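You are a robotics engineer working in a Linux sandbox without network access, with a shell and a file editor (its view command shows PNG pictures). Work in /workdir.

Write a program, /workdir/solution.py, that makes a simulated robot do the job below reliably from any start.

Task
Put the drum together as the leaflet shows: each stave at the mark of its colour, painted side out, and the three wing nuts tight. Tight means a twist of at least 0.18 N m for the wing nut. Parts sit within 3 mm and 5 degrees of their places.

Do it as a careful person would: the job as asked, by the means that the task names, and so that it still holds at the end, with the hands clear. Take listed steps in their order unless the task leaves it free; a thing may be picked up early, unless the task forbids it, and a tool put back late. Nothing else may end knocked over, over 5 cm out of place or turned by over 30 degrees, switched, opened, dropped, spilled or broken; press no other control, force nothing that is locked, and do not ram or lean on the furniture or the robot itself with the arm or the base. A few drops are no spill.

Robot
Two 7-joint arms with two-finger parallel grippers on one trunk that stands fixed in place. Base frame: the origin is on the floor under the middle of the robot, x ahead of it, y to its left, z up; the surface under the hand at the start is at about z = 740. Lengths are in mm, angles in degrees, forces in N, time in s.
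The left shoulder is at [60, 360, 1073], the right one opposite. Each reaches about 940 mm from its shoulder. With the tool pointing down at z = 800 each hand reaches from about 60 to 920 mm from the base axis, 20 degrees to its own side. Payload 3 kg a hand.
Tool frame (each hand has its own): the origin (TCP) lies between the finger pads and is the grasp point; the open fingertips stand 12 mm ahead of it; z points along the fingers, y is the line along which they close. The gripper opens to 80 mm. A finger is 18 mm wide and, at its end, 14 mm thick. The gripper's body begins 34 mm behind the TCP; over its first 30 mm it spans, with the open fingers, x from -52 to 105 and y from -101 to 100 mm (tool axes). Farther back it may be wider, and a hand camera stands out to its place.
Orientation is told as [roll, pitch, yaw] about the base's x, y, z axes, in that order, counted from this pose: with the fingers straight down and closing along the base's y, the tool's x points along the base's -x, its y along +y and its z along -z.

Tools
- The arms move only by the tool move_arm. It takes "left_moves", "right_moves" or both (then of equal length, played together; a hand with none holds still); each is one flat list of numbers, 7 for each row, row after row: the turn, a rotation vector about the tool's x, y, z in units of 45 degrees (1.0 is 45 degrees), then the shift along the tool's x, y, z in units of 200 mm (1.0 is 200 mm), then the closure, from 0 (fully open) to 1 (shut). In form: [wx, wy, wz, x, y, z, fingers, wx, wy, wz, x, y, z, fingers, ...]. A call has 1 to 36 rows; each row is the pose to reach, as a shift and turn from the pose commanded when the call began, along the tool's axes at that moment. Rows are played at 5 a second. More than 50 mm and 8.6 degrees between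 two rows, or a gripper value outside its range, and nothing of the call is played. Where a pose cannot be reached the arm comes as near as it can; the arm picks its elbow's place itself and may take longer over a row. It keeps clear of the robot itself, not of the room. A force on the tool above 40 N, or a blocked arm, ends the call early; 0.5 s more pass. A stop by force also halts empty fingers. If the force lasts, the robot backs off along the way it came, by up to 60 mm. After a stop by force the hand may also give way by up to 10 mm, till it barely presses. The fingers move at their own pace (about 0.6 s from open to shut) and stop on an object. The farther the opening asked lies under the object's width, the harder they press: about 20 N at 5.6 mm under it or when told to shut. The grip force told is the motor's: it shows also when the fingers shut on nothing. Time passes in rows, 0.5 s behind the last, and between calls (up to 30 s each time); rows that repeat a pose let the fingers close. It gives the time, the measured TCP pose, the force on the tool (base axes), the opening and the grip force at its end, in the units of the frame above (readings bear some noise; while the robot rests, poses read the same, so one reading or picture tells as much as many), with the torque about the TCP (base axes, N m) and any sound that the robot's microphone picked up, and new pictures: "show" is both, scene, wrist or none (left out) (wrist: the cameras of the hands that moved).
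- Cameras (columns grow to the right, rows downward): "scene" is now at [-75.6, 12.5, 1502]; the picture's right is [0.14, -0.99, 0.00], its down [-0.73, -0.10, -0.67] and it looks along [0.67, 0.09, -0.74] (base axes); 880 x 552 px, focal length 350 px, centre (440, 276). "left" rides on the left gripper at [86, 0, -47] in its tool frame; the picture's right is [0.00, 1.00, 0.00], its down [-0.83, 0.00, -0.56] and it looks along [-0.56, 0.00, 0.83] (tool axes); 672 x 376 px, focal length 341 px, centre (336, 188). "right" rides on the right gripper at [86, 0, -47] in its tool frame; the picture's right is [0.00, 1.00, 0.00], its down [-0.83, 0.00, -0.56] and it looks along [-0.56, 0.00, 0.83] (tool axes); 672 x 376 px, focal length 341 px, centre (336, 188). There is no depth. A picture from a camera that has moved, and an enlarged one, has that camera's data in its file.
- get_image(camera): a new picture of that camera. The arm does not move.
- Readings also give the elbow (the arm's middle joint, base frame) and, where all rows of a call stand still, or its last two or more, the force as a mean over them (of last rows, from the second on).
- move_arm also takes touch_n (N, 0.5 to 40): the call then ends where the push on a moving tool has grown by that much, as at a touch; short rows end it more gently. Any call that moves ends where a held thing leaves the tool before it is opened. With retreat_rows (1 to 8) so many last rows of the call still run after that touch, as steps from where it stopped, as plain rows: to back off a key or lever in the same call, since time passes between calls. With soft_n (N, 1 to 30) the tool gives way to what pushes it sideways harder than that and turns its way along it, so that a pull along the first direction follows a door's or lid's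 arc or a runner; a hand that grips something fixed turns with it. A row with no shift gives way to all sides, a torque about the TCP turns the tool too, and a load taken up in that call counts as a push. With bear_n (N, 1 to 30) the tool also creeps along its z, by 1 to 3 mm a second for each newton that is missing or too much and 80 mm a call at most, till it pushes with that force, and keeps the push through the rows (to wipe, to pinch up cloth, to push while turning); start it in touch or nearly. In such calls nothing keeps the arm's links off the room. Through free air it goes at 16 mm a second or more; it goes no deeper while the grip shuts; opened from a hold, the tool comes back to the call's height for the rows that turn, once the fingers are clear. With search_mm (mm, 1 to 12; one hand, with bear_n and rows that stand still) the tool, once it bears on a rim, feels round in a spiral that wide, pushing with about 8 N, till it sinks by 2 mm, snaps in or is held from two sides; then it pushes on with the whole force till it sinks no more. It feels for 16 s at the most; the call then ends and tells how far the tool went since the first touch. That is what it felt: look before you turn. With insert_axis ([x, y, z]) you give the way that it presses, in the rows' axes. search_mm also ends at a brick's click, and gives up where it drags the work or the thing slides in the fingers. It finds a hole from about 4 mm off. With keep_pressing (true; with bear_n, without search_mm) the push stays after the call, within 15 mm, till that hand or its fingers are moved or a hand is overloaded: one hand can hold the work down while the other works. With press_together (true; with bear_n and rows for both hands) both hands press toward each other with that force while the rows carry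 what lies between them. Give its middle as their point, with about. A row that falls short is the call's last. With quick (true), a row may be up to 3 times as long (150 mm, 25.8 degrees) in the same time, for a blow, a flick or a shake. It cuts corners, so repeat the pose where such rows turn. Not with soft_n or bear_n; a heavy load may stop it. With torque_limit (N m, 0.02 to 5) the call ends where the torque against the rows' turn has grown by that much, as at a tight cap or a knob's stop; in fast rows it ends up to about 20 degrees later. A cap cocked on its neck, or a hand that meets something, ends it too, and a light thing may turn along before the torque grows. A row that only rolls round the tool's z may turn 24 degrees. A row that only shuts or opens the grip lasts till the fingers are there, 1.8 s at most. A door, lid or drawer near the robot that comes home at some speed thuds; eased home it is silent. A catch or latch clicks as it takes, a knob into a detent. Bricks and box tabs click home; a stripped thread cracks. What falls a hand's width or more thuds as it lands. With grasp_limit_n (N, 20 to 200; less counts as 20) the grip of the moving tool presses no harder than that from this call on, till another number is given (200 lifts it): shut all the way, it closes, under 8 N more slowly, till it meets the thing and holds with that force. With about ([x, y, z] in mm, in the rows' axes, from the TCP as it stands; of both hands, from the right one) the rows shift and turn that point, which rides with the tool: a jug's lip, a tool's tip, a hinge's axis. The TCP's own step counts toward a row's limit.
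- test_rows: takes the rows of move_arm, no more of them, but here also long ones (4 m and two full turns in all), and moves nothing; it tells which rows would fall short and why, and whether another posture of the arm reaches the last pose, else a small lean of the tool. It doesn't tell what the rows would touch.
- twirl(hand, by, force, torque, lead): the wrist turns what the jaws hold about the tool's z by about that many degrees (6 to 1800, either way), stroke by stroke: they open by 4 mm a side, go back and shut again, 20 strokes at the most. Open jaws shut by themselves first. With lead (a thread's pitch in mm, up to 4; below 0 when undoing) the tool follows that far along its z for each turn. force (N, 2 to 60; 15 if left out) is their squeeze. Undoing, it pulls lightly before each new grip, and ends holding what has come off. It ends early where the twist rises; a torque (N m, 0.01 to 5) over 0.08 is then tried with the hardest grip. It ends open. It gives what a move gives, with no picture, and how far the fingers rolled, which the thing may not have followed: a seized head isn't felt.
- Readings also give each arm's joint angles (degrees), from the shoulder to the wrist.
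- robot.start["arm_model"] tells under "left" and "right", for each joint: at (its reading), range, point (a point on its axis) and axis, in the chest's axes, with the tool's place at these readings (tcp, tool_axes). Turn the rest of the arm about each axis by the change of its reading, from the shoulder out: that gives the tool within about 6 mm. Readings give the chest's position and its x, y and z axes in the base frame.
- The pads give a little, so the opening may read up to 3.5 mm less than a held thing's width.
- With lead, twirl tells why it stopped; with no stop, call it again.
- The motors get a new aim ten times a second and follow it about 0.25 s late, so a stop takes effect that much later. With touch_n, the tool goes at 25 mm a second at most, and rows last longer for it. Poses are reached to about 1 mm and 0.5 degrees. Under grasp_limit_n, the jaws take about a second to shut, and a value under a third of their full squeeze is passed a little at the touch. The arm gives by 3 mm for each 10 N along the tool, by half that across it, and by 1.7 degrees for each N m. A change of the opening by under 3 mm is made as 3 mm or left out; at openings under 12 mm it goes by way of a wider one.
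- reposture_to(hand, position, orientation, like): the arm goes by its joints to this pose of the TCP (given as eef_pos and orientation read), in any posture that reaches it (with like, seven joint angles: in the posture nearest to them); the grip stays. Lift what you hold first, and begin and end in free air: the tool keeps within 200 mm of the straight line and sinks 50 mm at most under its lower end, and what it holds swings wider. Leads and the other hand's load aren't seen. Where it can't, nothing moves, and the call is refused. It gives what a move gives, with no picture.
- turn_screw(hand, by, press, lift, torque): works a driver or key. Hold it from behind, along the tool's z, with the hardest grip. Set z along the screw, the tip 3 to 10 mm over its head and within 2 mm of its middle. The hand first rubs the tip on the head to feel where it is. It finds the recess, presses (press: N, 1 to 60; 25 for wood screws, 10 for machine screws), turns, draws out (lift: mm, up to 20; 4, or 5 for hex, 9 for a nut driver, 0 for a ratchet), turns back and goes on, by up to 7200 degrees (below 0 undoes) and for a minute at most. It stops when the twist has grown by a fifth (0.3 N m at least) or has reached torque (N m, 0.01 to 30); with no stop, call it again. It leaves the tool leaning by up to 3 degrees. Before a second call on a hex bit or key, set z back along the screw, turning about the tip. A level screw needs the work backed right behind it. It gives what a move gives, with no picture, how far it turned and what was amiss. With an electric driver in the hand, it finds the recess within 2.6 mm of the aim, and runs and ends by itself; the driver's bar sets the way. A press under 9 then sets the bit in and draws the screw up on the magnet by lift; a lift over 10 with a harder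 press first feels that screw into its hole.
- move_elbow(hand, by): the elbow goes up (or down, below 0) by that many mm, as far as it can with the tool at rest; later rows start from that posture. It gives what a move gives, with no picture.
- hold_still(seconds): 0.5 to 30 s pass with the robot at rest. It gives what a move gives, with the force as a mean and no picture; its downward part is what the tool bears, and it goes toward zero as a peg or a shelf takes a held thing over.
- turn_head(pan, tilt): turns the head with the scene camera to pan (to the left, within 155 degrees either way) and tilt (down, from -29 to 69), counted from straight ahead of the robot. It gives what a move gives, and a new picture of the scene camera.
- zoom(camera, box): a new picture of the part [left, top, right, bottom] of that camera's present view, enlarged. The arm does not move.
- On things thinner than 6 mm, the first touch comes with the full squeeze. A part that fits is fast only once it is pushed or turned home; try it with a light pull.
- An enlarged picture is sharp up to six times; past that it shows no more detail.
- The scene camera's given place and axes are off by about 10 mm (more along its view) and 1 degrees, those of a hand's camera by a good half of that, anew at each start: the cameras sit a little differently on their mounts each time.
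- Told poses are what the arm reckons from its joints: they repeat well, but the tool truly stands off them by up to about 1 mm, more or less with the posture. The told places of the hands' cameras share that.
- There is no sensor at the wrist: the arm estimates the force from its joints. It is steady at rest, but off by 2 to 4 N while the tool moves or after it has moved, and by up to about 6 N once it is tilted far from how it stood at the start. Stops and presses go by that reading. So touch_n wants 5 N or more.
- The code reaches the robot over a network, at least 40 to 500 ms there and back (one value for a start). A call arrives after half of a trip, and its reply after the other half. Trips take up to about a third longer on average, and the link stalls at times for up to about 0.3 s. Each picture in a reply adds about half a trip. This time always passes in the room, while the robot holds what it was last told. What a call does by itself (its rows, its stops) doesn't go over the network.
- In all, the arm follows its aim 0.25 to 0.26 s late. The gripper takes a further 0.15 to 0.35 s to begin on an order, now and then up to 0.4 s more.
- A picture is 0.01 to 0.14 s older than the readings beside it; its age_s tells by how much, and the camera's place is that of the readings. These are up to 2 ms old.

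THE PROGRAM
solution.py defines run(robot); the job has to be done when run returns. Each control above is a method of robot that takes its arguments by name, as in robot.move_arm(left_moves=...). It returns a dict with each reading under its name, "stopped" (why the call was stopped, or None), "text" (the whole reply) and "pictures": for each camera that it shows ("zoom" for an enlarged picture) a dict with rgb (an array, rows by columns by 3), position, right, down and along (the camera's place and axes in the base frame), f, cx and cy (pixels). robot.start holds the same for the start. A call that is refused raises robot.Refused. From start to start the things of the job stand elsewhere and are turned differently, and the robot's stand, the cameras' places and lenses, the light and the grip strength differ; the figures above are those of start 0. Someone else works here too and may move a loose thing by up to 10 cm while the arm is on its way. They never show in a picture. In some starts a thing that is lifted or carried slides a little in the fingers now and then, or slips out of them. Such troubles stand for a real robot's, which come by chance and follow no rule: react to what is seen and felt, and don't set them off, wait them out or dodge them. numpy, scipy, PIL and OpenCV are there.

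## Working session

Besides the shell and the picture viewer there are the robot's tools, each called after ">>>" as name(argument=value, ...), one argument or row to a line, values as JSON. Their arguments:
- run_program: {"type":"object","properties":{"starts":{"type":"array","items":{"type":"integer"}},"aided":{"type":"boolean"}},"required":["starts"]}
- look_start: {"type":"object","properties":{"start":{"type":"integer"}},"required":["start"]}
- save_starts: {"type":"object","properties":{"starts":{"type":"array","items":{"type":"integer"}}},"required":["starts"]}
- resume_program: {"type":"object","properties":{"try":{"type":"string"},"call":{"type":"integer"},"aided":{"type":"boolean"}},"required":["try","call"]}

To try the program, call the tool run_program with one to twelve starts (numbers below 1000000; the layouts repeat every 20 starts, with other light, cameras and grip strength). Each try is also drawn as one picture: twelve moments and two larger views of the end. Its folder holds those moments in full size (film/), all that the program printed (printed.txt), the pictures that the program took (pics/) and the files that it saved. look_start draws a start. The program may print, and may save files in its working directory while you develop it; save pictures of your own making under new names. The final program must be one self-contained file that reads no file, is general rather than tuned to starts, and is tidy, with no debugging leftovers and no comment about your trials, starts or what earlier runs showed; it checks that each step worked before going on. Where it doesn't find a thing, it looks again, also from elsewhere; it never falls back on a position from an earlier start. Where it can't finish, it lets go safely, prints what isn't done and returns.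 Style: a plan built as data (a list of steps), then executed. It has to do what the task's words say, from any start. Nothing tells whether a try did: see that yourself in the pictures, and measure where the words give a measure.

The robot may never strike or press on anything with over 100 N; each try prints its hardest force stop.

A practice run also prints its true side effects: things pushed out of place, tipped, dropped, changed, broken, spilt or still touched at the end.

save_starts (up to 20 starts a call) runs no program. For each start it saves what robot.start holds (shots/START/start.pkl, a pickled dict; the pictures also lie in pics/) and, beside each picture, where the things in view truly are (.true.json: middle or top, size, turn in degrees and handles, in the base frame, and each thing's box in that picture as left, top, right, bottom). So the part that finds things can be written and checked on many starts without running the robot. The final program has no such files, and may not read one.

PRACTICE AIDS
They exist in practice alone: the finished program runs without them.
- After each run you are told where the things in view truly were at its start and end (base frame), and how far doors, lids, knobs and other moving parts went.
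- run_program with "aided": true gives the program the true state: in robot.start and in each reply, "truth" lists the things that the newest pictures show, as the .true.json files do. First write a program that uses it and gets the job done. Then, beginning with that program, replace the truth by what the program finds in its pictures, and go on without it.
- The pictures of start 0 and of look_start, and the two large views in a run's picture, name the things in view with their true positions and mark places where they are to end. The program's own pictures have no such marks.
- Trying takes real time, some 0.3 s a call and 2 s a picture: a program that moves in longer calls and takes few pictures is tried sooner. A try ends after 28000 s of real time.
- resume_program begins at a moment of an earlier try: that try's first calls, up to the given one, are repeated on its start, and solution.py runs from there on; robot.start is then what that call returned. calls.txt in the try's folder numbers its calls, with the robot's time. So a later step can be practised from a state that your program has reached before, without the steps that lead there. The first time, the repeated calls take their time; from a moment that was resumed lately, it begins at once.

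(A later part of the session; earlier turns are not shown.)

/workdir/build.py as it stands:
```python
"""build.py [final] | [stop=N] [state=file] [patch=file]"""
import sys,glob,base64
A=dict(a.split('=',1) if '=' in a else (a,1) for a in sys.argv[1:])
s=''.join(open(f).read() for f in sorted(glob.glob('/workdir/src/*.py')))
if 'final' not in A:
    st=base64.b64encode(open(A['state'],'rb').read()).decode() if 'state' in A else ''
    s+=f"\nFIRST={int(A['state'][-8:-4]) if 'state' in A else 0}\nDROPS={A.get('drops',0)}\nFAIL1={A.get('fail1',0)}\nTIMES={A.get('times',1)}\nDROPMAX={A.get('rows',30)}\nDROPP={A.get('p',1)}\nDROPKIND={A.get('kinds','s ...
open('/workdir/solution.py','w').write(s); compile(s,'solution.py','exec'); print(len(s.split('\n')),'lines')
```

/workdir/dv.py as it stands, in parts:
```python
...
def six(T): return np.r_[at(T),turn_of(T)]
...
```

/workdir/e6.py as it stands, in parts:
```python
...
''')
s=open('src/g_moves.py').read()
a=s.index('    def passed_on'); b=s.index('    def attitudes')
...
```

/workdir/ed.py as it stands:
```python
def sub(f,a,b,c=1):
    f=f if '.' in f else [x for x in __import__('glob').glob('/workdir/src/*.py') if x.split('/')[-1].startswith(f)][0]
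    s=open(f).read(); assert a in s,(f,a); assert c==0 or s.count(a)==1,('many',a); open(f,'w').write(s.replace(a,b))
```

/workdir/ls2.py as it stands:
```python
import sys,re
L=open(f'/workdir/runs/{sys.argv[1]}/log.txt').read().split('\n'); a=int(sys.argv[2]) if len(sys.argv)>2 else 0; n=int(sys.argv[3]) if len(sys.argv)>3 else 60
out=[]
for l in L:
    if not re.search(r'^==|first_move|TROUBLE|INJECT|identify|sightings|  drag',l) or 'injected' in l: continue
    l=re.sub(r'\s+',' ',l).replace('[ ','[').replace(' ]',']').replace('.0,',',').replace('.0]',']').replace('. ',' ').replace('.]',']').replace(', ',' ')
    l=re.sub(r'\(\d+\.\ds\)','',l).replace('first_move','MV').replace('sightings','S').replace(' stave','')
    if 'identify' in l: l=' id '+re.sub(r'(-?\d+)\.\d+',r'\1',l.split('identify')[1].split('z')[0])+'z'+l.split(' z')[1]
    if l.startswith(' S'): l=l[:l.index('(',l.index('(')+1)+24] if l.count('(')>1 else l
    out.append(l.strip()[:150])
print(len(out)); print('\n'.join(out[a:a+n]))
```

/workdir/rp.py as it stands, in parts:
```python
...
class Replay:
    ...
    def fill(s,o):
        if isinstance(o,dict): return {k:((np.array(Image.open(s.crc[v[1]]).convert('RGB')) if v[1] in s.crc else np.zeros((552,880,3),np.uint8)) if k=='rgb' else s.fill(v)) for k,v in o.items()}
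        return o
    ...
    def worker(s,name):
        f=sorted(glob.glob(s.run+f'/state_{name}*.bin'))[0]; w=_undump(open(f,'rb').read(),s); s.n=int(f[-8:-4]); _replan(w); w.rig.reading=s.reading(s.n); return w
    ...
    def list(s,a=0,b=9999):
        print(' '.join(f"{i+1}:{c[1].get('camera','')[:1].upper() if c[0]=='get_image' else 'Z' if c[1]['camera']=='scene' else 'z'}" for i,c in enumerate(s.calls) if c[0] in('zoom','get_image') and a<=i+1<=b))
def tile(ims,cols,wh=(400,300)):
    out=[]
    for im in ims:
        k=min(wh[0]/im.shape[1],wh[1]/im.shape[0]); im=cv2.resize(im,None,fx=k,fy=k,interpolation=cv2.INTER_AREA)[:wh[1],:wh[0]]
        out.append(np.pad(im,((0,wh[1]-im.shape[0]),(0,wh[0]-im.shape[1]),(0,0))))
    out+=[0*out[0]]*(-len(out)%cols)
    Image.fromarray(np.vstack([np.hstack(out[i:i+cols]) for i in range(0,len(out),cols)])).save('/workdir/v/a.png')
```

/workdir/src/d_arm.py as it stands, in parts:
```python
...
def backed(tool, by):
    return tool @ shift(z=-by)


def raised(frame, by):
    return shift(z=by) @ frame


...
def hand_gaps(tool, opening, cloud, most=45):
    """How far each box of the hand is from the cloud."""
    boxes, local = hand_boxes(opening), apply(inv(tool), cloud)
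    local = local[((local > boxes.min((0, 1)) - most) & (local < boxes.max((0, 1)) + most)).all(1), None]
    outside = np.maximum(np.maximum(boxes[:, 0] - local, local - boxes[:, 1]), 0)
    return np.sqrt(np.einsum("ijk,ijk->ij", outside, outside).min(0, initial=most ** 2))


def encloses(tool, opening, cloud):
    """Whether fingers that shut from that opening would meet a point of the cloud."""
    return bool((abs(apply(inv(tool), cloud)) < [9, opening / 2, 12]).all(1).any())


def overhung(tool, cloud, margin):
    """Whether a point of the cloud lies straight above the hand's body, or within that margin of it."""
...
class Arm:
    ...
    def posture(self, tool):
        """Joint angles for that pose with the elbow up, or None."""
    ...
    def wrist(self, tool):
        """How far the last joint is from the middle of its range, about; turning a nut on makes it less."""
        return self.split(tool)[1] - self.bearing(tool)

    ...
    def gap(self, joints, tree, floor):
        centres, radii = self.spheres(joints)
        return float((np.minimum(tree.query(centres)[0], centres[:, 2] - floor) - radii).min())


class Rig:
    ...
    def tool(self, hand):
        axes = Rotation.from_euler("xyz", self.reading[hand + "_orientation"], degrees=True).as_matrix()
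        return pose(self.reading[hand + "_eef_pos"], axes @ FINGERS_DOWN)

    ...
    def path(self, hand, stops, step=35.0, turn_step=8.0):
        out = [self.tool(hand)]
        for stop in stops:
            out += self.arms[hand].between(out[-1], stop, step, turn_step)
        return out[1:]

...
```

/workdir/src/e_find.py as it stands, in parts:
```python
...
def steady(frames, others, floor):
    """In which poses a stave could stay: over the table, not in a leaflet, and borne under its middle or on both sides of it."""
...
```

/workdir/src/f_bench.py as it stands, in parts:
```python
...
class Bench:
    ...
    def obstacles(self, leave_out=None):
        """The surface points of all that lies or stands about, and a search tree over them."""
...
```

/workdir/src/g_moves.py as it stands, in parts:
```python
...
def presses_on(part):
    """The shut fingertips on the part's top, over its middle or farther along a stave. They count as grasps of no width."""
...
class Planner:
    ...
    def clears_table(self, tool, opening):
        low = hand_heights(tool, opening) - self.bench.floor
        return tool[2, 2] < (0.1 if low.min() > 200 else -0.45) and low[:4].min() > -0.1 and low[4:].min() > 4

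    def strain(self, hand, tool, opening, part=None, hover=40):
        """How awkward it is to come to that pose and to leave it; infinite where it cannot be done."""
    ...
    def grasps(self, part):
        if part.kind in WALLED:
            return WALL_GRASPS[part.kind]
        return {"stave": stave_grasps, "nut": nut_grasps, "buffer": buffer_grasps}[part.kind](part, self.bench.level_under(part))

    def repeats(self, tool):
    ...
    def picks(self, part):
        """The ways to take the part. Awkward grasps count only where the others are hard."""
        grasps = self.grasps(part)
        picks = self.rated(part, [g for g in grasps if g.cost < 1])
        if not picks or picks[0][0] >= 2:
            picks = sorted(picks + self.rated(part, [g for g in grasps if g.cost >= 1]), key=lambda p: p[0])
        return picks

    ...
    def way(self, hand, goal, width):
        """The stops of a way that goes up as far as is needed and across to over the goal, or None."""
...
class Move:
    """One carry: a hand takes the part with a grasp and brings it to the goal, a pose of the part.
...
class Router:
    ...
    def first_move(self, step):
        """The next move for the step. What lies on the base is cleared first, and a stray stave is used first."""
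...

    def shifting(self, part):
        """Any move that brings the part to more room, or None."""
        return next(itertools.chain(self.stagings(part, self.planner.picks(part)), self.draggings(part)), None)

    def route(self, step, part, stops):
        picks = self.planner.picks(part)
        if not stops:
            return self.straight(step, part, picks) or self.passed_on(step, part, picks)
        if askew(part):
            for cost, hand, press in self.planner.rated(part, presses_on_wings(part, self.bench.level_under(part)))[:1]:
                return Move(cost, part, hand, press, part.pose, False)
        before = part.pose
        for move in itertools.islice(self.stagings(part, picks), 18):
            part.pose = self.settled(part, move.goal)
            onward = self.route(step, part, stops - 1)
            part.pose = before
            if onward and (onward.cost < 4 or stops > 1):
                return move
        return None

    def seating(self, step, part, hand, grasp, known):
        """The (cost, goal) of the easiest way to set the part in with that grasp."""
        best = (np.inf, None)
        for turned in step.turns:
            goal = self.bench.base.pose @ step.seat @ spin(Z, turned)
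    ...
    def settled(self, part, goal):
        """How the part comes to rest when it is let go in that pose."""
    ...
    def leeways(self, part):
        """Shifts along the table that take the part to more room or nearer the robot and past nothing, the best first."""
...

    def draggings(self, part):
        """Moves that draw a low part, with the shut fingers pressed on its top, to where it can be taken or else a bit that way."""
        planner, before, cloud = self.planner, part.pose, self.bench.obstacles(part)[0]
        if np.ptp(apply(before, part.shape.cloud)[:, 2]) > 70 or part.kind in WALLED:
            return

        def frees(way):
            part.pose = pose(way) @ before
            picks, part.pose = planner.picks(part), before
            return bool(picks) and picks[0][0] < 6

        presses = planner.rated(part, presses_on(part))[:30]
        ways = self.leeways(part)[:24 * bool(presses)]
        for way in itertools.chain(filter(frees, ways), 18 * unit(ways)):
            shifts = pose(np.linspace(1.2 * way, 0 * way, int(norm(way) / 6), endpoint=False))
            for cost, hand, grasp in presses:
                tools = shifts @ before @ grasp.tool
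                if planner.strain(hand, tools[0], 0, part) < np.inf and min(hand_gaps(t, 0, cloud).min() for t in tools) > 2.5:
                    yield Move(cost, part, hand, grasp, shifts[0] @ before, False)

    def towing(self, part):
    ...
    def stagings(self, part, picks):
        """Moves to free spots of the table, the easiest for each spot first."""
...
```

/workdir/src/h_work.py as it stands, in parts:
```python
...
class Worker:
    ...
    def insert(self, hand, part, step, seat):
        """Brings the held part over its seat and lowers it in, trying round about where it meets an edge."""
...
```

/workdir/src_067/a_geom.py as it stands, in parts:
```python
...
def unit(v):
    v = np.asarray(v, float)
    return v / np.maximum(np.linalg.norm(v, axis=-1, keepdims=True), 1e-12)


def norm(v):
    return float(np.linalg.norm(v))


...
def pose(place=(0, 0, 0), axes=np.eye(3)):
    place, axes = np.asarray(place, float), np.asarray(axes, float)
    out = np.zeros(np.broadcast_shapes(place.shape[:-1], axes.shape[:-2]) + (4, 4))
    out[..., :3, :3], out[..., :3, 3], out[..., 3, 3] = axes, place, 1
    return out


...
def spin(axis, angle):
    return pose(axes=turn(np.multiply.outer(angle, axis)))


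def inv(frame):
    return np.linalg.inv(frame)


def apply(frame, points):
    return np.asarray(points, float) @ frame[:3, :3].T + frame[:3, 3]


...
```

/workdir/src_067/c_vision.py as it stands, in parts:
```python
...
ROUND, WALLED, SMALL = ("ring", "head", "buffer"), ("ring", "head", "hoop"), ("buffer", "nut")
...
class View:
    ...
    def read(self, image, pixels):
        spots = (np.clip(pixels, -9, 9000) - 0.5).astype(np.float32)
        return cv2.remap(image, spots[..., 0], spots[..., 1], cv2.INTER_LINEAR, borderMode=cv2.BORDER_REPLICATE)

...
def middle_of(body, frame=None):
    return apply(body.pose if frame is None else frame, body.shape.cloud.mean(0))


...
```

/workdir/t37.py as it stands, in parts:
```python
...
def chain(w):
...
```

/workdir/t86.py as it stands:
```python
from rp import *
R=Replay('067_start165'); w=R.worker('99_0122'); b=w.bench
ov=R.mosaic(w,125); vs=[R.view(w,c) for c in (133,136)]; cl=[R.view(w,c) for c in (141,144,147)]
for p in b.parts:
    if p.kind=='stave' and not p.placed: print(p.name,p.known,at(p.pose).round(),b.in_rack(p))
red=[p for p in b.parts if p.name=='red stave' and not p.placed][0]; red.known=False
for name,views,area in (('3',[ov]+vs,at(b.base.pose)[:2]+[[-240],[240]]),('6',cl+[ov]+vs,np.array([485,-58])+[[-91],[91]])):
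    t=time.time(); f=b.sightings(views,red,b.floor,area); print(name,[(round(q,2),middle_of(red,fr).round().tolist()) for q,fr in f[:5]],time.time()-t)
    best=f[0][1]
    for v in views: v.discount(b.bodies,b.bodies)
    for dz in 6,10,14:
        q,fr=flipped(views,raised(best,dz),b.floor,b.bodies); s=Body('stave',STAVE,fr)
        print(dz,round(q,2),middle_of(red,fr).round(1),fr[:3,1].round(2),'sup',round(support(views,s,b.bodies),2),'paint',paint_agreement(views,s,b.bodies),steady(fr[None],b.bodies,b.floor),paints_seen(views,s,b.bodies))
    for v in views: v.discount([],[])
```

```bash
cd /workdir && python - <<'E'
from ed import sub
sub('e_','''def steady(frames, others, floor):''','''def steady(frames, others, floor, play=10):''')
sub('e_','''(points[..., 2] < floor + 20) |''','''(points[..., 2] < floor + play) |''')
sub('e_','''steady(stave.pose[None], others, floor)[0]''','''steady(stave.pose[None], others, floor, 20)[0]''')
sub('d_','''< [9, opening / 2, 12]).all(1).any())''','''< [13, opening / 2, 15]).all(1).any())''')
sub('d_','''"""Whether fingers that shut from that opening would meet a point of the cloud."""''','''"""Whether fingers that shut from that opening may meet a point of the cloud."""''')
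E
python t86.py 2>&1 | cut -c1-200 | grep -E "^[36] \["; python - <<'E' 2>&1 | tail -18 | cut -c1-220
import sys; sys.path.insert(0,'/workdir')
from rp import *
R=Replay('067_start165'); w=R.worker('02_0106')
red=[p for p in w.bench.parts if p.name=='red stave' and not p.placed][0]
cl=w.bench.obstacles(red)[0]
for c,h,g in w.planner.picks(red)[:10]:
    l=apply(inv(red.pose@g.tool),cl); l=l[(abs(l[:,1])<g.opening/2)]; d=np.maximum(abs(l[:,0])-9,abs(l[:,2])-12).min()
    print(round(c,2),h,six(g.tool@spin(Y,180)).round(),g.opening,g.width,encloses(red.pose@g.tool,g.opening,cl),round(d,1))
w.router.first_move(w.plan[2])
for p in w.bench.parts:
    if p.name=='white stave': print(six(inv(red.pose)@p.pose).round(1))
E
```

```text
3 [(0.38, [492.0, -57.0, 751.0]), (0.33, [480.0, -57.0, 756.0]), (0.33, [485.0, -58.0, 748.0]), (0.33, [485.0, -58.0, 748.0]), (0.29, [491.0, -56.0, 759.0])] 11.742224216461182
6 [(0.45, [492.0, -56.0, 757.0]), (0.45, [492.0, -56.0, 757.0]), (0.27, [486.0, -58.0, 746.0]), (0.27, [486.0, -58.0, 746.0]), (0.27, [486.0, -58.0, 746.0])] 19.27186894416809
5.4 left [  0.   6.  -5.  12.  12. -89.] 58 46 True -0.7
5.81 left [  0.   1.  -5.  12.  12. -89.] 58 46 True -5.1
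5.81 left [  0.   6.  -5.  12. -12.  89.] 58 46 True -0.7
5.92 left [  0.  -7.  -5.  12.  12. -89.] 58 46 True -6.5
5.92 left [  0.  -3.  -5.  12.  12. -89.] 58 46 True -7.4
6.04 left [  0.   8.  -3.  27.  28. -87.] 58 46 True 2.6
6.05 left [  0.   2. -25.  13.  10. -73.] 80 53 True -8.7
6.22 left [  0.   1.  -5.  12. -12.  89.] 58 46 True -5.1
6.23 left [  0.   2. -25.  11. -14. 106.] 80 53 True -8.7
6.25 left [  0.   3.  -4.  -4.  -4. -90.] 58 46 True -4.9
  first_move red stave [755. 278. 889. -11. -13.  95.] 7.64 left grasp [  0.   8.  -3.  28. -27.  87.] ('stage', [425.0, -67.0, 788.0, -52.0, -58.0, 83.0])  (4.3s)
[-74.4  40.3   1.9  13.8   0.   -2.3]
[  4.8  -7.2 -11.1  15.2   2.8  -5. ]
[ 76.4 -56.1 -24.6  15.3   0.5  -3. ]
```

```bash
cd /workdir && python - <<'E'
from ed import sub
sub('d_','''def encloses(tool, opening, cloud):
    """Whether fingers that shut from that opening may meet a point of the cloud."""
    return bool((abs(apply(inv(tool), cloud)) < [13, opening / 2, 15]).all(1).any())
''','''def intrusion(tool, opening, cloud):
    """How deep the cloud reaches into the room between the open fingers."""
    return float(([13, opening / 2, 12] - abs(apply(inv(tool), cloud))).min(1).max(initial=0))
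''')
sub('g_','4 * encloses(tool, grasp.opening, cloud)','intrusion(tool, grasp.opening, cloud) / 2')
E
python - <<'E' 2>&1 | tail -18 | cut -c1-220
import sys; sys.path.insert(0,'/workdir')
from rp import *
R=Replay('067_start165'); w=R.worker('02_0106')
red=[p for p in w.bench.parts if p.name=='red stave' and not p.placed][0]
cl=w.bench.obstacles(red)[0]
for c,h,g in w.planner.picks(red)[:5]:
    print(round(c,2),h,six(g.tool@spin(Y,180)).round(),g.opening,g.width,intrusion(red.pose@g.tool,g.opening,cl))
E
python build.py state=runs/067_start165/state_99_0122.bin stop=6
```

```text
2.75 left [  0.   8.  -3.  27.  28. -87.] 58 46 1.418803511335284
3.19 left [  0.   8.  -3.  28. -27.  87.] 58 46 1.418803511335284
3.72 left [  0.   6.  -5.  12.  12. -89.] 58 46 4.652731870148841
4.14 left [  0.   6.  -5.  12. -12.  89.] 58 46 4.652731870148841
4.88 left [  0.   3.  -3.  27.  28. -87.] 58 46 5.180877780301216
2920 lines
```

>>> resume_program(
  try="runs/067_start165",
  call=122,
)

```text
start 165: the program ran to its end; ended at 2471 s after 783 calls; force stops 0; side effects: none; picture: runs/069_start165/film.png
truly, at the start (base frame, mm): drum base middle [644.0, 5.0, 840.0], turned -90.0 degrees; red stave middle [714.0, 356.0, 814.0], turned -87.0 degrees; white stave middle [764.0, 281.0, 814.0], turned -87.0 degrees; blue stave middle [815.0, 205.0, 814.0], turned -87.0 degrees; red stave middle [769.0, 203.0, 814.0], turned -87.0 degrees; white stave middle [806.0, 361.0, 814.0], turned -87.0 degrees; blue stave middle [718.0, 278.0, 814.0], turned -87.0 degrees; red stave middle [810.0, 283.0, 814.0], turned -87.0 degrees; white stave middle [723.0, 200.0, 814.0], turned -87.0 degrees; blue stave middle [760.0, 359.0, 814.0], turned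 -87.0 degrees; bearing ring middle [525.0, -210.0, 750.0], turned -90.0 degrees; drum head middle [712.0, -200.0, 751.0], turned 1.0 degrees; tension hoop middle [544.0, 267.0, 748.0], turned -60.0 degrees; buffer middle [506.0, -331.0, 746.0], turned 77.0 degrees; buffer middle [583.0, -321.0, 746.0], turned -165.0 degrees; buffer middle [571.0, -361.0, 746.0], turned -162.0 degrees
truly, at the end (base frame, mm): drum base middle [644.0, 5.0, 840.0], turned -90.0 degrees; red stave middle [662.0, 61.0, 820.0], turned 151.0 degrees; white stave middle [581.0, -36.0, 820.0], turned -50.0 degrees; blue stave middle [814.0, 204.0, 814.0], turned -85.0 degrees; red stave middle [565.0, 6.0, 820.0], turned -91.0 degrees; white stave middle [857.0, 265.0, 745.0], turned -177.0 degrees; blue stave middle [718.0, 278.0, 814.0], turned -87.0 degrees; red stave middle [662.0, -50.0, 820.0], turned 30.0 degrees; white stave middle [618.0, 68.0, 820.0], turned -170.0 degrees; blue stave middle [760.0, 358.0, 814.0], turned -87.0 degrees; bearing ring middle [525.0, -210.0, 750.0], turned -90.0 degrees; drum head middle [712.0, -200.0, 751.0], turned 1.0 degrees; tension hoop middle [544.0, 267.0, 748.0], turned -60.0 degrees; buffer middle [506.0, -331.0, 746.0], turned 77.0 degrees; buffer middle [583.0, -321.0, 746.0], turned -165.0 degrees; buffer middle [571.0, -361.0, 746.0], turned -162.0 degrees
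the white stave slipped from the fingers
the white stave cannot be taken where it is
the white stave cannot be taken where it is
the white stave cannot be taken where it is
the white stave cannot be taken where it is
the white stave cannot be taken where it is
the white stave cannot be taken where it is
the white stave cannot be taken where it is
['white stave', 'blue stave', 'blue stave', 'blue stave', 'ring', 'head', 'hoop', 'buffer', 'buffer', 'buffer', 'nut', 'nut', 'nut', 'running down of the nuts', 'tightening of the nuts']
```

```bash
cd /workdir && python build.py && python ls2.py 069_start165 | grep -v "^S " | tail -32 | cut -c1-160; ls runs/069_start165/*.bin | tail -16 | xargs -n1 basename | tr '\n' ' '; grep -E "first_move|cpu" runs/069_start165/log.txt | tail -3 | cut -c1-200
```

```text
2920 lines
111
== survey call 122 t 275.8
id  [427 -61 757 -70 -71 75] z [-1 -0.09 -0] y [0.01 -0.07 -1]
== survey call 284 t 785.8
id  [427 -61 757 -70 -71 75] z [-1 -0.09 -0] y [0.01 -0.07 -1]
== step 2 red call 443 t 1269.3
MV red [427 -61 758 -70 -71 76] 3.47 left grasp [-1 -8 -110 52 -56 74] seat PASS
== step 3 white call 487 t 1373.0
MV white [724 200 880 -1 -1 94] 1.32 left grasp [0 0 -4 0 -0 180] seat
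== step 4 white call 513 t 1421.0
MV white [807 361 880 0 0 93] 1.53 left grasp [0 0 -4 0 -0 180] seat
!! TROUBLE the white slipped from the fingers
== survey call 521 t 1435.3
id  [421 -65 746 -67 -73 76] z [-0.99 -0.13 0] y [0.01 -0.05 -1]
id  [849 236 756 86 26 -22] z [0.06 -1 0] y [0.52 0.03 0.85]
== step 4 white call 582 t 1595.4
MV white [421 -65 747 -68 -73 77] 2.82 left grasp [-0 -6 -90 67 -71 67] seat PASS
== step 5 white call 627 t 1704.7
MV white [849 237 757 87 27 -22] 3.43 left grasp [-12 20 -91 -90 -16 34] ('stage' [851 215 757 87 27 -22])
drag [851.58 215.74 756.89 86.51 26.88 -22.06]
== survey call 637 t 1742.2
state_05_0820.bin state_05_0846.bin state_05_0874.bin state_05_0901.bin state_99_0122.bin state_99_0284.bin state_99_0521.bin state_99_0637.bin state_99_0662.bin state_99_0691.bin state_99_0720.bin state_99_0765.bin state_99_0793.bin state_99_0820.bin state_99_0846.bin state_99_0874.bin   first_move white stave [852. 218. 757.  87.  26. -21.] 4.37 left grasp [ -11.   20. -117.    3. -106.  -93.] ('stage', [854.0, 196.0, 757.0, 87.0, 26.0, -21.0])  (1.6s)
  first_move white stave [852. 218. 757.  87.  26. -20.] 4.45 left grasp [ -11.   20. -117.  -93.   -2.   44.] ('stage', [854.0, 196.0, 757.0, 87.0, 26.0, -20.0])  (1.5s)
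cpu 876.341607641
```

```bash
cd /workdir && python ls2.py 069_start165 0 40 | cut -c1-150 | sed -n 1,40p | cut -c1-130; echo ...; python ls2.py 069_start165 | grep -v "^S " > /tmp/x; python ls2.py 069_start165 70 60 | cut -c1-150; python - <<'E' 2>&1 | tail -8 | cut -c1-300
import sys; sys.path.insert(0,'/workdir')
from rp import *
R=Replay('069_start165'); R.list(521,800)
E
```

```text
111
== survey call 122 t 275.8
S 3 area [630 5] [(0.56 [492 -56 757]) (0.37 [489 -56 764]) (0.
S 6 area [492 -56] [(0.45 [492 -56 757]) (0.45 [492 -56 757]) (0.
id  [427 -61 757 -70 -71 75] z [-1 -0.09 -0] y [0.01 -0.07 -1]
S 3 area [764 282] [(0.19 [690 455 746]) (0.19 [866 413 763]) (0.
S 3 area [740 320] [(0.24 [707 463 759]) (0.21 [683 461 761]) (0.
S 6 area [707 463] [(0.23 [739 366 744]) (0.17 [738 366 752]) (0.
S 3 area [740 20] [(0.24 [867 -115 770]) (0.21 [866 -123 762]) (0
S 6 area [867 -115] [(0.14 [726 205 829]) (0.14 [723 203 824]) (0.
S 3 area [480 320] [(0.32 [716 279 816]) (0.27 [675 309 759]) (0.
S 6 area [675 309] [(0.44 [759 358 813]) (0.37 [759 359 816]) (0.
S 6 area [692 26] [(0.29 [716 279 816]) (0.29 [720 199 817]) (0.
S 3 area [480 20] [(0.24 [381 -95 749]) (0.2 [380 -94 748]) (0.2
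S 6 area [381 -95] [(0.38 [486 -61 747]) (0.23 [486 -62 754]) (0.
S 3 area [740 -280] [(0.25 [860 -128 758]) (0.25 [915 -223 807]) (0
S 6 area [860 -128] [(0.18 [865 -80 771]) (0.18 [695 -18 833]) (0.
S 6 area [915 -223] [(0.2 [963 -300 744]) (0.18 [964 -337 741]) (0
S 3 area [480 -280] [(0.26 [572 -465 744]) (0.25 [572 -465 746]) (0
S 6 area [572 -465] [(0.24 [692 26 834]) (0.18 [573 -467 743]) (0
== survey call 284 t 785.8
S 3 area [630 5] [(0.53 [492 -56 757]) (0.35 [490 -55 764]) (0.
S 6 area [492 -56] [(0.42 [492 -56 757]) (0.42 [492 -56 758]) (0.
id  [427 -61 757 -70 -71 75] z [-1 -0.09 -0] y [0.01 -0.07 -1]
S 6 area [855 -94] [(0.27 [724 203 814]) (0.12 [857 -94 762]) (0.
S 6 area [857 -68] [(0.27 [724 203 814]) (0.16 [907 4 813]) (0.14
S 6 area [858 139] [(0.24 [924 193 812]) (0.18 [721 203 816]) (0.
S 3 area [764 282] [(0.22 [731 482 768]) (0.21 [762 355 814]) (0.
S 3 area [740 320] [(0.36 [867 475 763]) (0.23 [866 475 758]) (0.
S 6 area [867 475] [(0.28 [760 360 817]) (0.24 [751 505 753]) (0.
S 3 area [740 20] [(0.24 [902 -69 815]) (0.22 [903 -68 823]) (0.
S 6 area [902 -69] [(0.21 [814 202 835]) (0.18 [719 272 814]) (0.
S 3 area [480 320] [(0.4 [731 365 747]) (0.33 [716 279 816]) (0.
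S 6 area [731 365] [(0.43 [805 361 813]) (0.32 [806 364 821]) (0.
S 6 area [692 26] [(0.24 [717 278 813]) (0.23 [755 359 818]) (0.
S 3 area [480 20] [(0.23 [488 -50 754]) (0.22 [475 -51 751]) (0.
S 3 area [740 -280] [(0.23 [863 -134 759]) (0.21 [611 -427 744]) (0
S 3 area [480 -280] [(0.28 [694 26 833]) (0.26 [573 -465 744]) (0
== step 2 red call 443 t 1269.3
MV red [427 -61 758 -70 -71 76] 3.47 left grasp [-1 -8 -110 52 -56 74] seat PASS
...
111
S 3 area [630 5] [(0.41 [849 283 755]) (0.41 [849 283 755]) (0.
S 6 area [849 283] [(0.55 [848 282 757]) (0.53 [849 282 757]) (0.
id  [852 217 756 87 25 -20] z [0.06 -1 -0.01] y [0.49 0.02 0.87]
MV white [852 218 757 87 26 -20] 4.45 left grasp [-11 20 -117 -93 -2 44] ('stage' [854 196 757 87 26 -20])
drag [853.69 195.91 756.59 87.24 25.84 -20.38]
== survey call 720 t 1970.7
S 3 area [630 5] [(0.28 [863 -51 759]) (0.28 [851 260 759]) (0.
S 6 area [863 -51] [(0.13 [858 -118 759]) (0.12 [866 -51 757]) (0.
S 6 area [851 260] [(0.48 [857 263 751]) (0.45 [858 264 749]) (0.
id  [860 198 749 90 9 -4] z [0.06 -1 -0.02] y [0.15 -0.01 0.99]
!! TROUBLE the white cannot be taken where it is
== survey call 765 t 2080.5
S 3 area [630 5] [(0.32 [859 262 750]) (0.32 [859 262 750]) (0.
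S 6 area [859 262] [(0.45 [857 263 751]) (0.44 [857 264 750]) (0.
id  [861 198 749 90 10 -3] z [0.07 -1 -0.02] y [0.16 -0.01 0.99]
== step 5 white call 793 t 2155.7
!! TROUBLE the white cannot be taken where it is
== survey call 793 t 2155.7
S 3 area [630 5] [(0.33 [858 262 750]) (0.33 [858 262 750]) (0.
S 6 area [858 262] [(0.43 [857 263 750]) (0.43 [857 264 750]) (0.
id  [861 198 748 90 10 -3] z [0.07 -1 -0.03] y [0.15 -0.01 0.99]
== step 5 white call 820 t 2224.5
!! TROUBLE the white cannot be taken where it is
== survey call 820 t 2224.5
S 3 area [630 5] [(0.35 [859 263 750]) (0.35 [859 263 750]) (0.
S 6 area [859 263] [(0.46 [857 264 750]) (0.45 [857 264 751]) (0.
id  [860 198 749 90 10 -4] z [0.07 -1 -0.02] y [0.16 -0.01 0.99]
== step 5 white call 846 t 2295.6
!! TROUBLE the white cannot be taken where it is
== survey call 846 t 2295.6
S 3 area [630 5] [(0.34 [859 263 750]) (0.34 [859 263 750]) (0.
S 6 area [859 263] [(0.56 [857 264 748]) (0.48 [857 263 750]) (0.
id  [860 199 747 90 3 0] z [0.05 -1 -0.01] y [0.03 -0 1]
== step 5 white call 874 t 2368.6
!! TROUBLE the white cannot be taken where it is
== survey call 874 t 2368.6
S 3 area [630 5] [(0.33 [857 263 746]) (0.33 [857 263 746]) (0.
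S 6 area [857 263] [(0.6 [856 264 748]) (0.6 [856 264 748]) (0.5
id  [859 199 747 90 2 2] z [0.05 -1 -0] y [0.01 -0 1]
== step 5 white call 901 t 2441.8
!! TROUBLE the white cannot be taken where it is
524:Z 525:Z 526:Z 527:Z 528:Z 529:Z 532:L 534:L 541:R 542:z 544:R 545:z 548:R 549:z 556:L 557:z 559:L 560:z 563:L 564:z 567:L 570:L 574:L 575:z 578:L 579:z 581:L 582:z 587:L 596:L 597:Z 601:R 603:R 613:R 614:Z 617:R 618:Z 627:R 640:Z 641:Z 642:Z 643:Z 644:Z 645:Z 648:L 651:L 654:L 655:z 658:L 659:z 
```

```bash
cd /workdir && python - <<'E' 2>&1 | tail -8 | cut -c1-300
import sys; sys.path.insert(0,'/workdir')
from rp import *
R=Replay('069_start165'); w=R.worker('05_0901')
zs=[i+1 for i,c in enumerate(R.calls) if c[0]=='zoom' and c[1]['camera']!='scene']
sel=[z for z in zs if 574<z<583]+[z for z in zs if z>880][:3]
ims=[R.fill(R.calls[c-1][2])['pictures']['zoom']['rgb'] for c in sel]
tile(ims,3,(560,320))
print([(b.kind,six(b.pose).round().tolist()) for b in w.bench.furniture])
E
```

```text
[('rack', [765.0, 280.0, 740.0, 0.0, 0.0, 93.0]), ('leaflet', [893.0, 528.0, 740.0, 1.0, 0.0, 2.0]), ('leaflet', [887.0, -9.0, 740.0, 0.0, -0.0, -7.0])]
```

View /workdir/v/a.png

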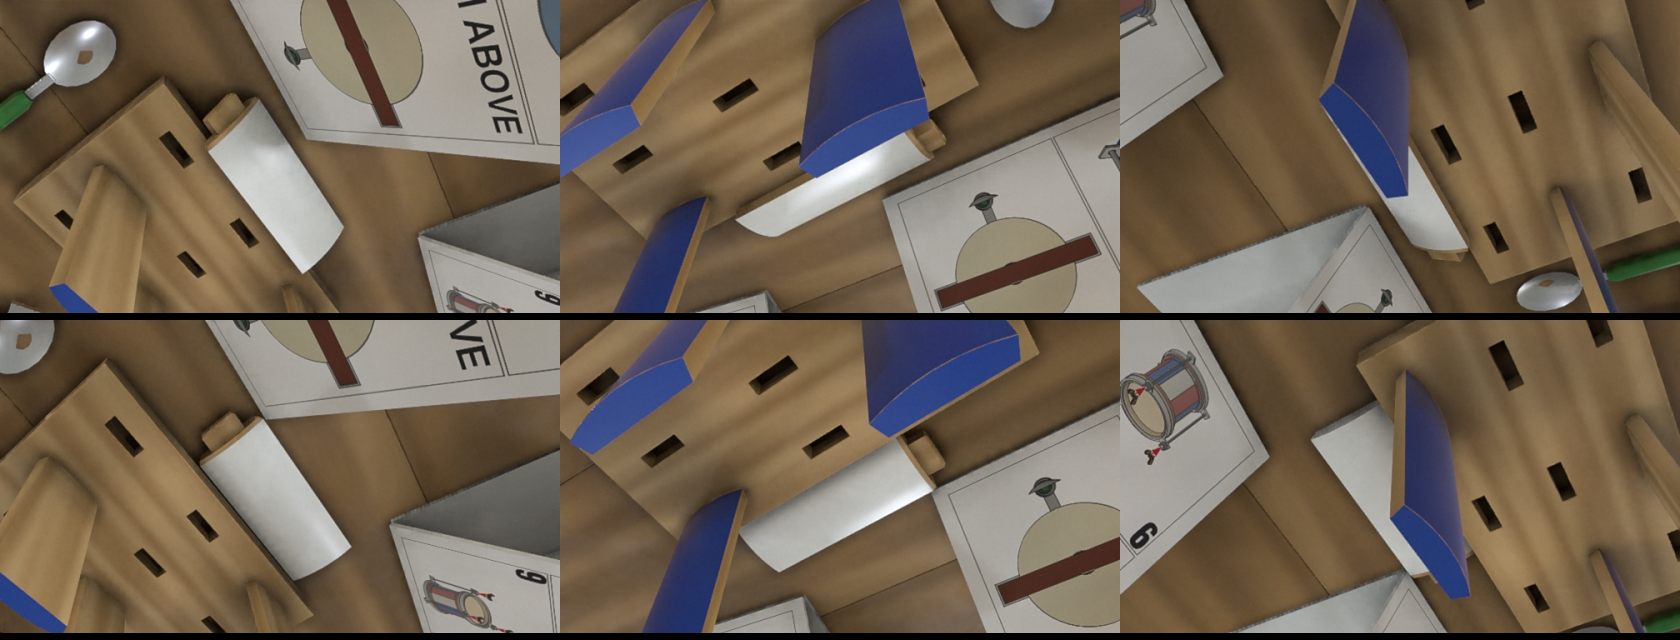

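```bash
cd /workdir && python - <<'E'
from ed import sub
sub('f_','''    def obstacles(self, leave_out=None):''','''    @contextlib.contextmanager
    def without(self, parts):
        """Lets those parts count as absent for a while."""
        for part in parts:
            part.known = False
        try:
            yield
        finally:
            for part in parts:
                part.known = True

    def obstacles(self, leave_out=None):''')
sub('g_','''        """Any move that brings the part to more room, or None."""
        return next(itertools.chain(self.stagings(part, self.planner.picks(part)), self.draggings(part)), None)
''','''        """Any move that gives the part more room, or None."""
        return next(itertools.chain(self.stagings(part, self.planner.picks(part)), self.clearings(part), self.draggings(part)), None)

    def clearings(self, part):
        """Moves that take away a loose part that keeps the hands from this one."""
        planner, bench = self.planner, self.bench
        near = [p for p in bench.parts if p.known and not p.placed and p is not part and norm(middle_of(p) - middle_of(part)) < 260]
        with bench.without(near):
            blockers = {pick: [] for pick in planner.picks(part)[:12]}
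        for neighbour in near:
            with bench.without([p for p in near if p is not neighbour]):
                for (_, hand, grasp), found in blockers.items():
                    found += [neighbour] * (planner.strain(hand, part.pose @ grasp.tool, grasp.opening, part) == np.inf)
        for neighbour in dict.fromkeys(itertools.chain(*sorted(blockers.values(), key=len))):
            yield from self.stagings(neighbour, planner.picks(neighbour))
''')
E
cat > t87.py <<'E'
from rp import *
R=Replay('069_start165')
for st in '05_0627','05_0901':
    w=R.worker(st); b=w.bench
    p=[p for p in b.parts if p.name=='white stave' and not p.placed][0]
    near=[q for q in b.parts if q.name=='blue stave']
    with b.without(near): print(st,[(round(c,1),h,six(g.tool@spin(Y,180)).round().tolist(),g.rough) for c,h,g in w.planner.picks(p)[:4]])
    for i in range(4):
        try: m=w.router.first_move(w.plan[5])
        except Trouble: break
        if m.seats: break
        m.part.pose=w.router.settled(m.part,m.goal) if m.grasp.width else m.goal
E
python t87.py 2>&1 | cut -c1-250 | tail -20
```

```text
05_0627 []
  first_move white stave [849. 237. 757.  87.  27. -22.] 3.43 left grasp [-12.  20. -91. -90. -16.  34.] ('stage', [851.0, 215.0, 757.0, 87.0, 27.0, -22.0])  (1.4s)
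  first_move white stave [851. 215. 757.  87.  27. -22.] 2.88 left grasp [-12.  20. -91. -90. -16.  34.] ('stage', [849.0, 237.0, 757.0, 87.0, 27.0, -22.0])  (1.4s)
  first_move white stave [849. 237. 757.  87.  27. -22.] 3.43 left grasp [-12.  20. -91. -90. -16.  34.] ('stage', [851.0, 215.0, 757.0, 87.0, 27.0, -22.0])  (1.4s)
  first_move white stave [851. 215. 757.  87.  27. -22.] 2.88 left grasp [-12.  20. -91. -90. -16.  34.] ('stage', [849.0, 237.0, 757.0, 87.0, 27.0, -22.0])  (1.4s)
05_0901 []
!! TROUBLE the white stave cannot be taken where it is
```

```bash
cd /workdir && cat > t88.py <<'E'
from rp import *
from collections import Counter
def why(self,hand,tool,opening,part,hover=40):
    arm, floor = self.rig.arms[hand], self.bench.floor
    out=[]
    twist, stretch = abs(arm.wrist(tool)), max(arm.stretch(tool), arm.stretch(raised(tool, min(hover, 40))))
    if twist>152: out.append('twist')
    if stretch>706: out.append('far' if stretch>720 else 'far-')
    if not self.clears_table(tool, opening): out.append('table')
    for bd in self.bench.bodies:
        if bd is part: continue
        cloud=apply(bd.pose,bd.shape.cloud); gaps = hand_gaps(tool, opening, cloud)
        if gaps[:4].min()<0.7: out.append('F'+bd.kind)
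        elif gaps[4:].min()<4: out.append('B'+bd.kind)
        elif hand_gaps(backed(tool, 38), opening, cloud, 3).min() < 2: out.append('back'+bd.kind)
        elif overhung(tool, cloud, 3) or overhung(backed(tool, 38), cloud, 3): out.append('over'+bd.kind)
    if not out:
        j=arm.posture(tool); out.append('nopost' if j is None else 'room%d'%arm.gap(j,self.bench.obstacles(part)[1],floor))
    return tuple(sorted(set(out)))
R=Replay('069_start165')
for st in '05_0627','05_0901':
    w=R.worker(st); b=w.bench
    p=[p for p in b.parts if p.name=='white stave' and not p.placed][0]
    for name,gs in (('grasps',w.planner.grasps(p)),('press',presses_on(p))):
        c=Counter(why(w.planner,'left',p.pose@g.tool,g.opening,p) for g in gs)
        print(st,name,len(gs),[(k,n) for k,n in sorted(c.items(),key=lambda x:(len(x[0]),-x[1])) if len(k)<3][:14])
    print('leeways',w.router.leeways(p)[:6].round()[:,:2].tolist())
E
python t88.py 2>&1 | cut -c1-600 | tail -20
```

```text
05_0627 grasps 14 []
05_0627 press 840 [(('Bstave',), 166), (('far',), 29), (('Bleaflet',), 9), (('far-',), 6), (('twist',), 5), (('room7',), 3), (('room8',), 3), (('room16',), 1), (('backstave',), 1), (('Fstave',), 1), (('Bleaflet', 'far'), 75), (('Bstave', 'far'), 65), (('Bstave', 'twist'), 47), (('Bstave', 'far-'), 46)]
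leeways [[20.0, 1.0], [19.0, -29.0], [32.0, -74.0], [30.0, -46.0], [15.0, -13.0], [16.0, 31.0]]
05_0901 grasps 354 [(('Frack',), 3), (('Bstave', 'Frack'), 9), (('Frack', 'far-'), 4), (('Frack', 'far'), 3), (('Frack', 'Fstave'), 3), (('Bleaflet', 'Frack'), 1)]
05_0901 press 840 [(('Bstave',), 79), (('far',), 15), (('far-',), 6), (('Bleaflet',), 4), (('Bstave', 'far'), 95), (('Bleaflet', 'far'), 86), (('Brack', 'Bstave'), 56), (('Bstave', 'far-'), 27), (('Bstave', 'twist'), 18), (('Bleaflet', 'Bstave'), 12), (('Bleaflet', 'far-'), 11), (('Bstave', 'backstave'), 9), (('Bstave', 'overstave'), 4), (('Bleaflet', 'backstave'), 2)]
leeways [[15.0, -13.0], [19.0, -29.0], [13.0, 15.0], [7.0, -130.0], [4.0, -80.0], [3.0, -55.0]]
```

```bash
cd /workdir && python - <<'E'
from ed import sub
s=open('src/g_moves.py').read()
a=s.index('    def shifting(self, part):'); b=s.index('    def route(self, step, part, stops):')
s=s[:a]+'''    def shifting(self, part):
        """Any move that gives the part more room, or None."""
        return self.freeing(part) or self.clearing(part) or self.dragging(part, False)

    def freeing(self, part):
        """A move that carries the part to a free spot or draws it to where it can be taken, or None."""
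        return next(self.stagings(part, self.planner.picks(part)), None) or self.dragging(part, True)

    def clearing(self, part):
        """With the loose parts round it left out of account: the move that frees the part, or first one for what hinders that."""
        planner, bench = self.planner, self.bench
        apart = {p: norm(middle_of(p) - middle_of(part)) for p in bench.parts if p.known and not p.placed and p is not part}
        near = sorted((p for p in apart if apart[p] < 260), key=apart.get)
        with bench.without(near):
            move = self.freeing(part) if near else None
        for neighbour in near if move else []:
            tools = [frame @ move.grasp.tool for frame in [part.pose] + [move.goal] * (not move.grasp.width)]
            with bench.without([p for p in near if p is not neighbour]):
                hinders = any(planner.strain(move.hand, tool, move.grasp.opening, part) == np.inf for tool in tools)
            if hinders:
                return self.freeing(neighbour)
        return move if move and not move.grasp.width else None

'''+s[b:]
open('src/g_moves.py','w').write(s)
sub('g_','''    def draggings(self, part):
        """Moves that draw a low part, with the shut fingers pressed on its top, to where it can be taken or else a bit that way."""''','''    def dragging(self, part, fully):
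        """A move that draws a low part, with the shut fingers pressed on its top, to where it can be taken or a bit that way; or None."""''')
sub('g_','''part.kind in WALLED:
            return

''','''part.kind in WALLED:
            return None

''')
sub('g_','''itertools.chain(filter(frees, ways), 18 * unit(ways)):''','''filter(frees, ways) if fully else 18 * unit(ways):''')
sub('g_','''                    yield Move(cost, part, hand, grasp, shifts[0] @ before, False)
''','''                    return Move(cost, part, hand, grasp, shifts[0] @ before, False)
        return None
''')
E
cat > t87.py <<'E'
from rp import *
R=Replay('069_start165')
for st in '05_0627','05_0901':
    w=R.worker(st); b=w.bench; print(st)
    for i in range(6):
        try: m=w.router.first_move(w.plan[5])
        except Trouble: break
        if m.seats: break
        m.part.pose=w.router.settled(m.part,m.goal) if m.grasp.width else m.goal
E
python t87.py 2>&1 | cut -c1-250 | tail -20
```

```text
05_0627
  first_move white stave [849. 237. 757.  87.  27. -22.] 3.43 left grasp [-12.  20. -91. -90. -16.  34.] ('stage', [851.0, 215.0, 757.0, 87.0, 27.0, -22.0])  (4.8s)
  first_move white stave [851. 215. 757.  87.  27. -22.] 2.88 left grasp [-12.  20. -91. -90. -16.  34.] ('stage', [849.0, 237.0, 757.0, 87.0, 27.0, -22.0])  (4.6s)
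  first_move white stave [849. 237. 757.  87.  27. -22.] 3.43 left grasp [-12.  20. -91. -90. -16.  34.] ('stage', [851.0, 215.0, 757.0, 87.0, 27.0, -22.0])  (4.8s)
  first_move white stave [851. 215. 757.  87.  27. -22.] 2.88 left grasp [-12.  20. -91. -90. -16.  34.] ('stage', [849.0, 237.0, 757.0, 87.0, 27.0, -22.0])  (4.6s)
  first_move white stave [849. 237. 757.  87.  27. -22.] 3.43 left grasp [-12.  20. -91. -90. -16.  34.] ('stage', [851.0, 215.0, 757.0, 87.0, 27.0, -22.0])  (4.8s)
  first_move white stave [851. 215. 757.  87.  27. -22.] 2.88 left grasp [-12.  20. -91. -90. -16.  34.] ('stage', [849.0, 237.0, 757.0, 87.0, 27.0, -22.0])  (4.6s)
05_0901
!! TROUBLE the white stave cannot be taken where it is
```

```bash
cd /workdir && python - <<'E'
from ed import sub
sub('g_','''            move = self.freeing(part) if near else None
''','''            move = near and (self.freeing(part) or self.dragging(part, False))
''')
sub('g_','''            part.pose = pose(way) @ before
            picks, part.pose = planner.picks(part), before
            return bool(picks) and picks[0][0] < 6
''','''            costs, goal = [], pose(way) @ before
            for part.pose in [goal] + [self.settled(part, goal)] * (part.kind == "stave"):
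                costs += [cost for cost, _, _ in planner.picks(part)]
            part.pose = before
            return min(costs, default=np.inf) < 6
''')
E
cat > t87.py <<'E'
from rp import *
R=Replay('069_start165')
for st in '05_0627','05_0901':
    w=R.worker(st); b=w.bench; print(st)
    for i in range(9):
        try: m=w.router.first_move(w.plan[5])
        except Trouble: break
        if m.seats: break
        m.part.pose=w.router.settled(m.part,m.goal) if m.grasp.width or m.goal[0,3]>858 else m.goal
E
python t87.py 2>&1 | cut -c1-250 | tail -20
```

```text
05_0627
  first_move blue stave [815. 205. 880.   0.   0.  93.] 1.9 left grasp [  0.   0.  -4.  19.  -0. 179.] ('stage', [449.0, 35.0, 803.0, 29.0, -66.0, 42.0])  (13.2s)
  first_move blue stave [761. 358. 880.  -1.  -2.  93.] 1.73 left grasp [  0.   0.  -4.  40.  -0. 175.] ('stage', [445.0, -106.0, 803.0, 29.0, -66.0, 42.0])  (14.6s)
  first_move blue stave [719. 278. 880.  -1.  -2.  94.] 2.19 left grasp [  0.   0.  -4. -62.   0. 169.] ('stage', [796.0, 141.0, 803.0, -56.0, 53.0, 81.0])  (14.8s)
  first_move white stave [849. 237. 757.  87.  27. -22.] 0.32 left grasp [ -9.  24. -64. -84. -40.  35.] ('stage', [871.0, 238.0, 757.0, 87.0, 27.0, -22.0])  (14.8s)
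  first_move white stave [871. 238. 746.  90.   3.   3.] 0.91 left grasp [  5.  20. -65. -90. -16.  11.] ('stage', [872.0, 216.0, 746.0, 90.0, 3.0, 3.0])  (9.4s)
  first_move white stave [872. 216. 746.  90.   3.   3.] 0.97 left grasp [  5.  20. -65. -90. -16.  11.] ('stage', [874.0, 195.0, 746.0, 90.0, 3.0, 3.0])  (10.9s)
  first_move white stave [874. 195. 746.  90.   3.   3.] 1.04 left grasp [  5.  20. -63. -91. -28.  -1.] ('stage', [875.0, 173.0, 746.0, 90.0, 3.0, 3.0])  (9.9s)
  first_move white stave [875. 173. 746.  90.   3.   3.] 1.14 left grasp [  5.  20. -63. -91. -28.  -1.] ('stage', [876.0, 152.0, 746.0, 90.0, 3.0, 3.0])  (10.1s)
  first_move white stave [876. 152. 746.  90.   3.   3.] 1.24 left grasp [   1.   20.  -65.   21. -100. -107.] ('stage', [875.0, 173.0, 746.0, 90.0, 3.0, 3.0])  (9.7s)
05_0901
  first_move blue stave [815. 205. 880.   0.   0.  93.] 1.9 left grasp [  0.   0.  -4.  19.  -0. 179.] ('stage', [449.0, 35.0, 803.0, 29.0, -66.0, 42.0])  (11.3s)
  first_move blue stave [719. 278. 880.  -1.  -2.  94.] 1.82 left grasp [  0.   0.  -4.  40.  -0. 175.] ('stage', [445.0, -106.0, 803.0, 30.0, -66.0, 42.0])  (17.9s)
  first_move white stave [860. 199. 747.  90.   3.   2.] 0.73 left grasp [  5.  20. -65. -90. -16.  11.] ('stage', [876.0, 185.0, 747.0, 90.0, 3.0, 2.0])  (17.1s)
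  first_move white stave [876. 185. 746.  90.   2.   2.] 1.12 left grasp [  5.  20. -65. -90. -16.  11.] ('stage', [877.0, 163.0, 746.0, 90.0, 2.0, 2.0])  (12.1s)
  first_move white stave [877. 163. 746.  90.   2.   2.] 1.24 left grasp [   1.   20.  -65.   21. -100. -107.] ('stage', [876.0, 185.0, 746.0, 90.0, 2.0, 2.0])  (11.6s)
  first_move white stave [876. 185. 746.  90.   2.   2.] 1.12 left grasp [  5.  20. -65. -90. -16.  11.] ('stage', [877.0, 163.0, 746.0, 90.0, 2.0, 2.0])  (11.8s)
  first_move white stave [877. 163. 746.  90.   2.   2.] 1.24 left grasp [   1.   20.  -65.   21. -100. -107.] ('stage', [876.0, 185.0, 746.0, 90.0, 2.0, 2.0])  (10.1s)
  first_move white stave [876. 185. 746.  90.   2.   2.] 1.12 left grasp [  5.  20. -65. -90. -16.  11.] ('stage', [877.0, 163.0, 746.0, 90.0, 2.0, 2.0])  (10.5s)
  first_move white stave [877. 163. 746.  90.   2.   2.] 1.24 left grasp [   1.   20.  -65.   21. -100. -107.] ('stage', [876.0, 185.0, 746.0, 90.0, 2.0, 2.0])  (10.5s)
```

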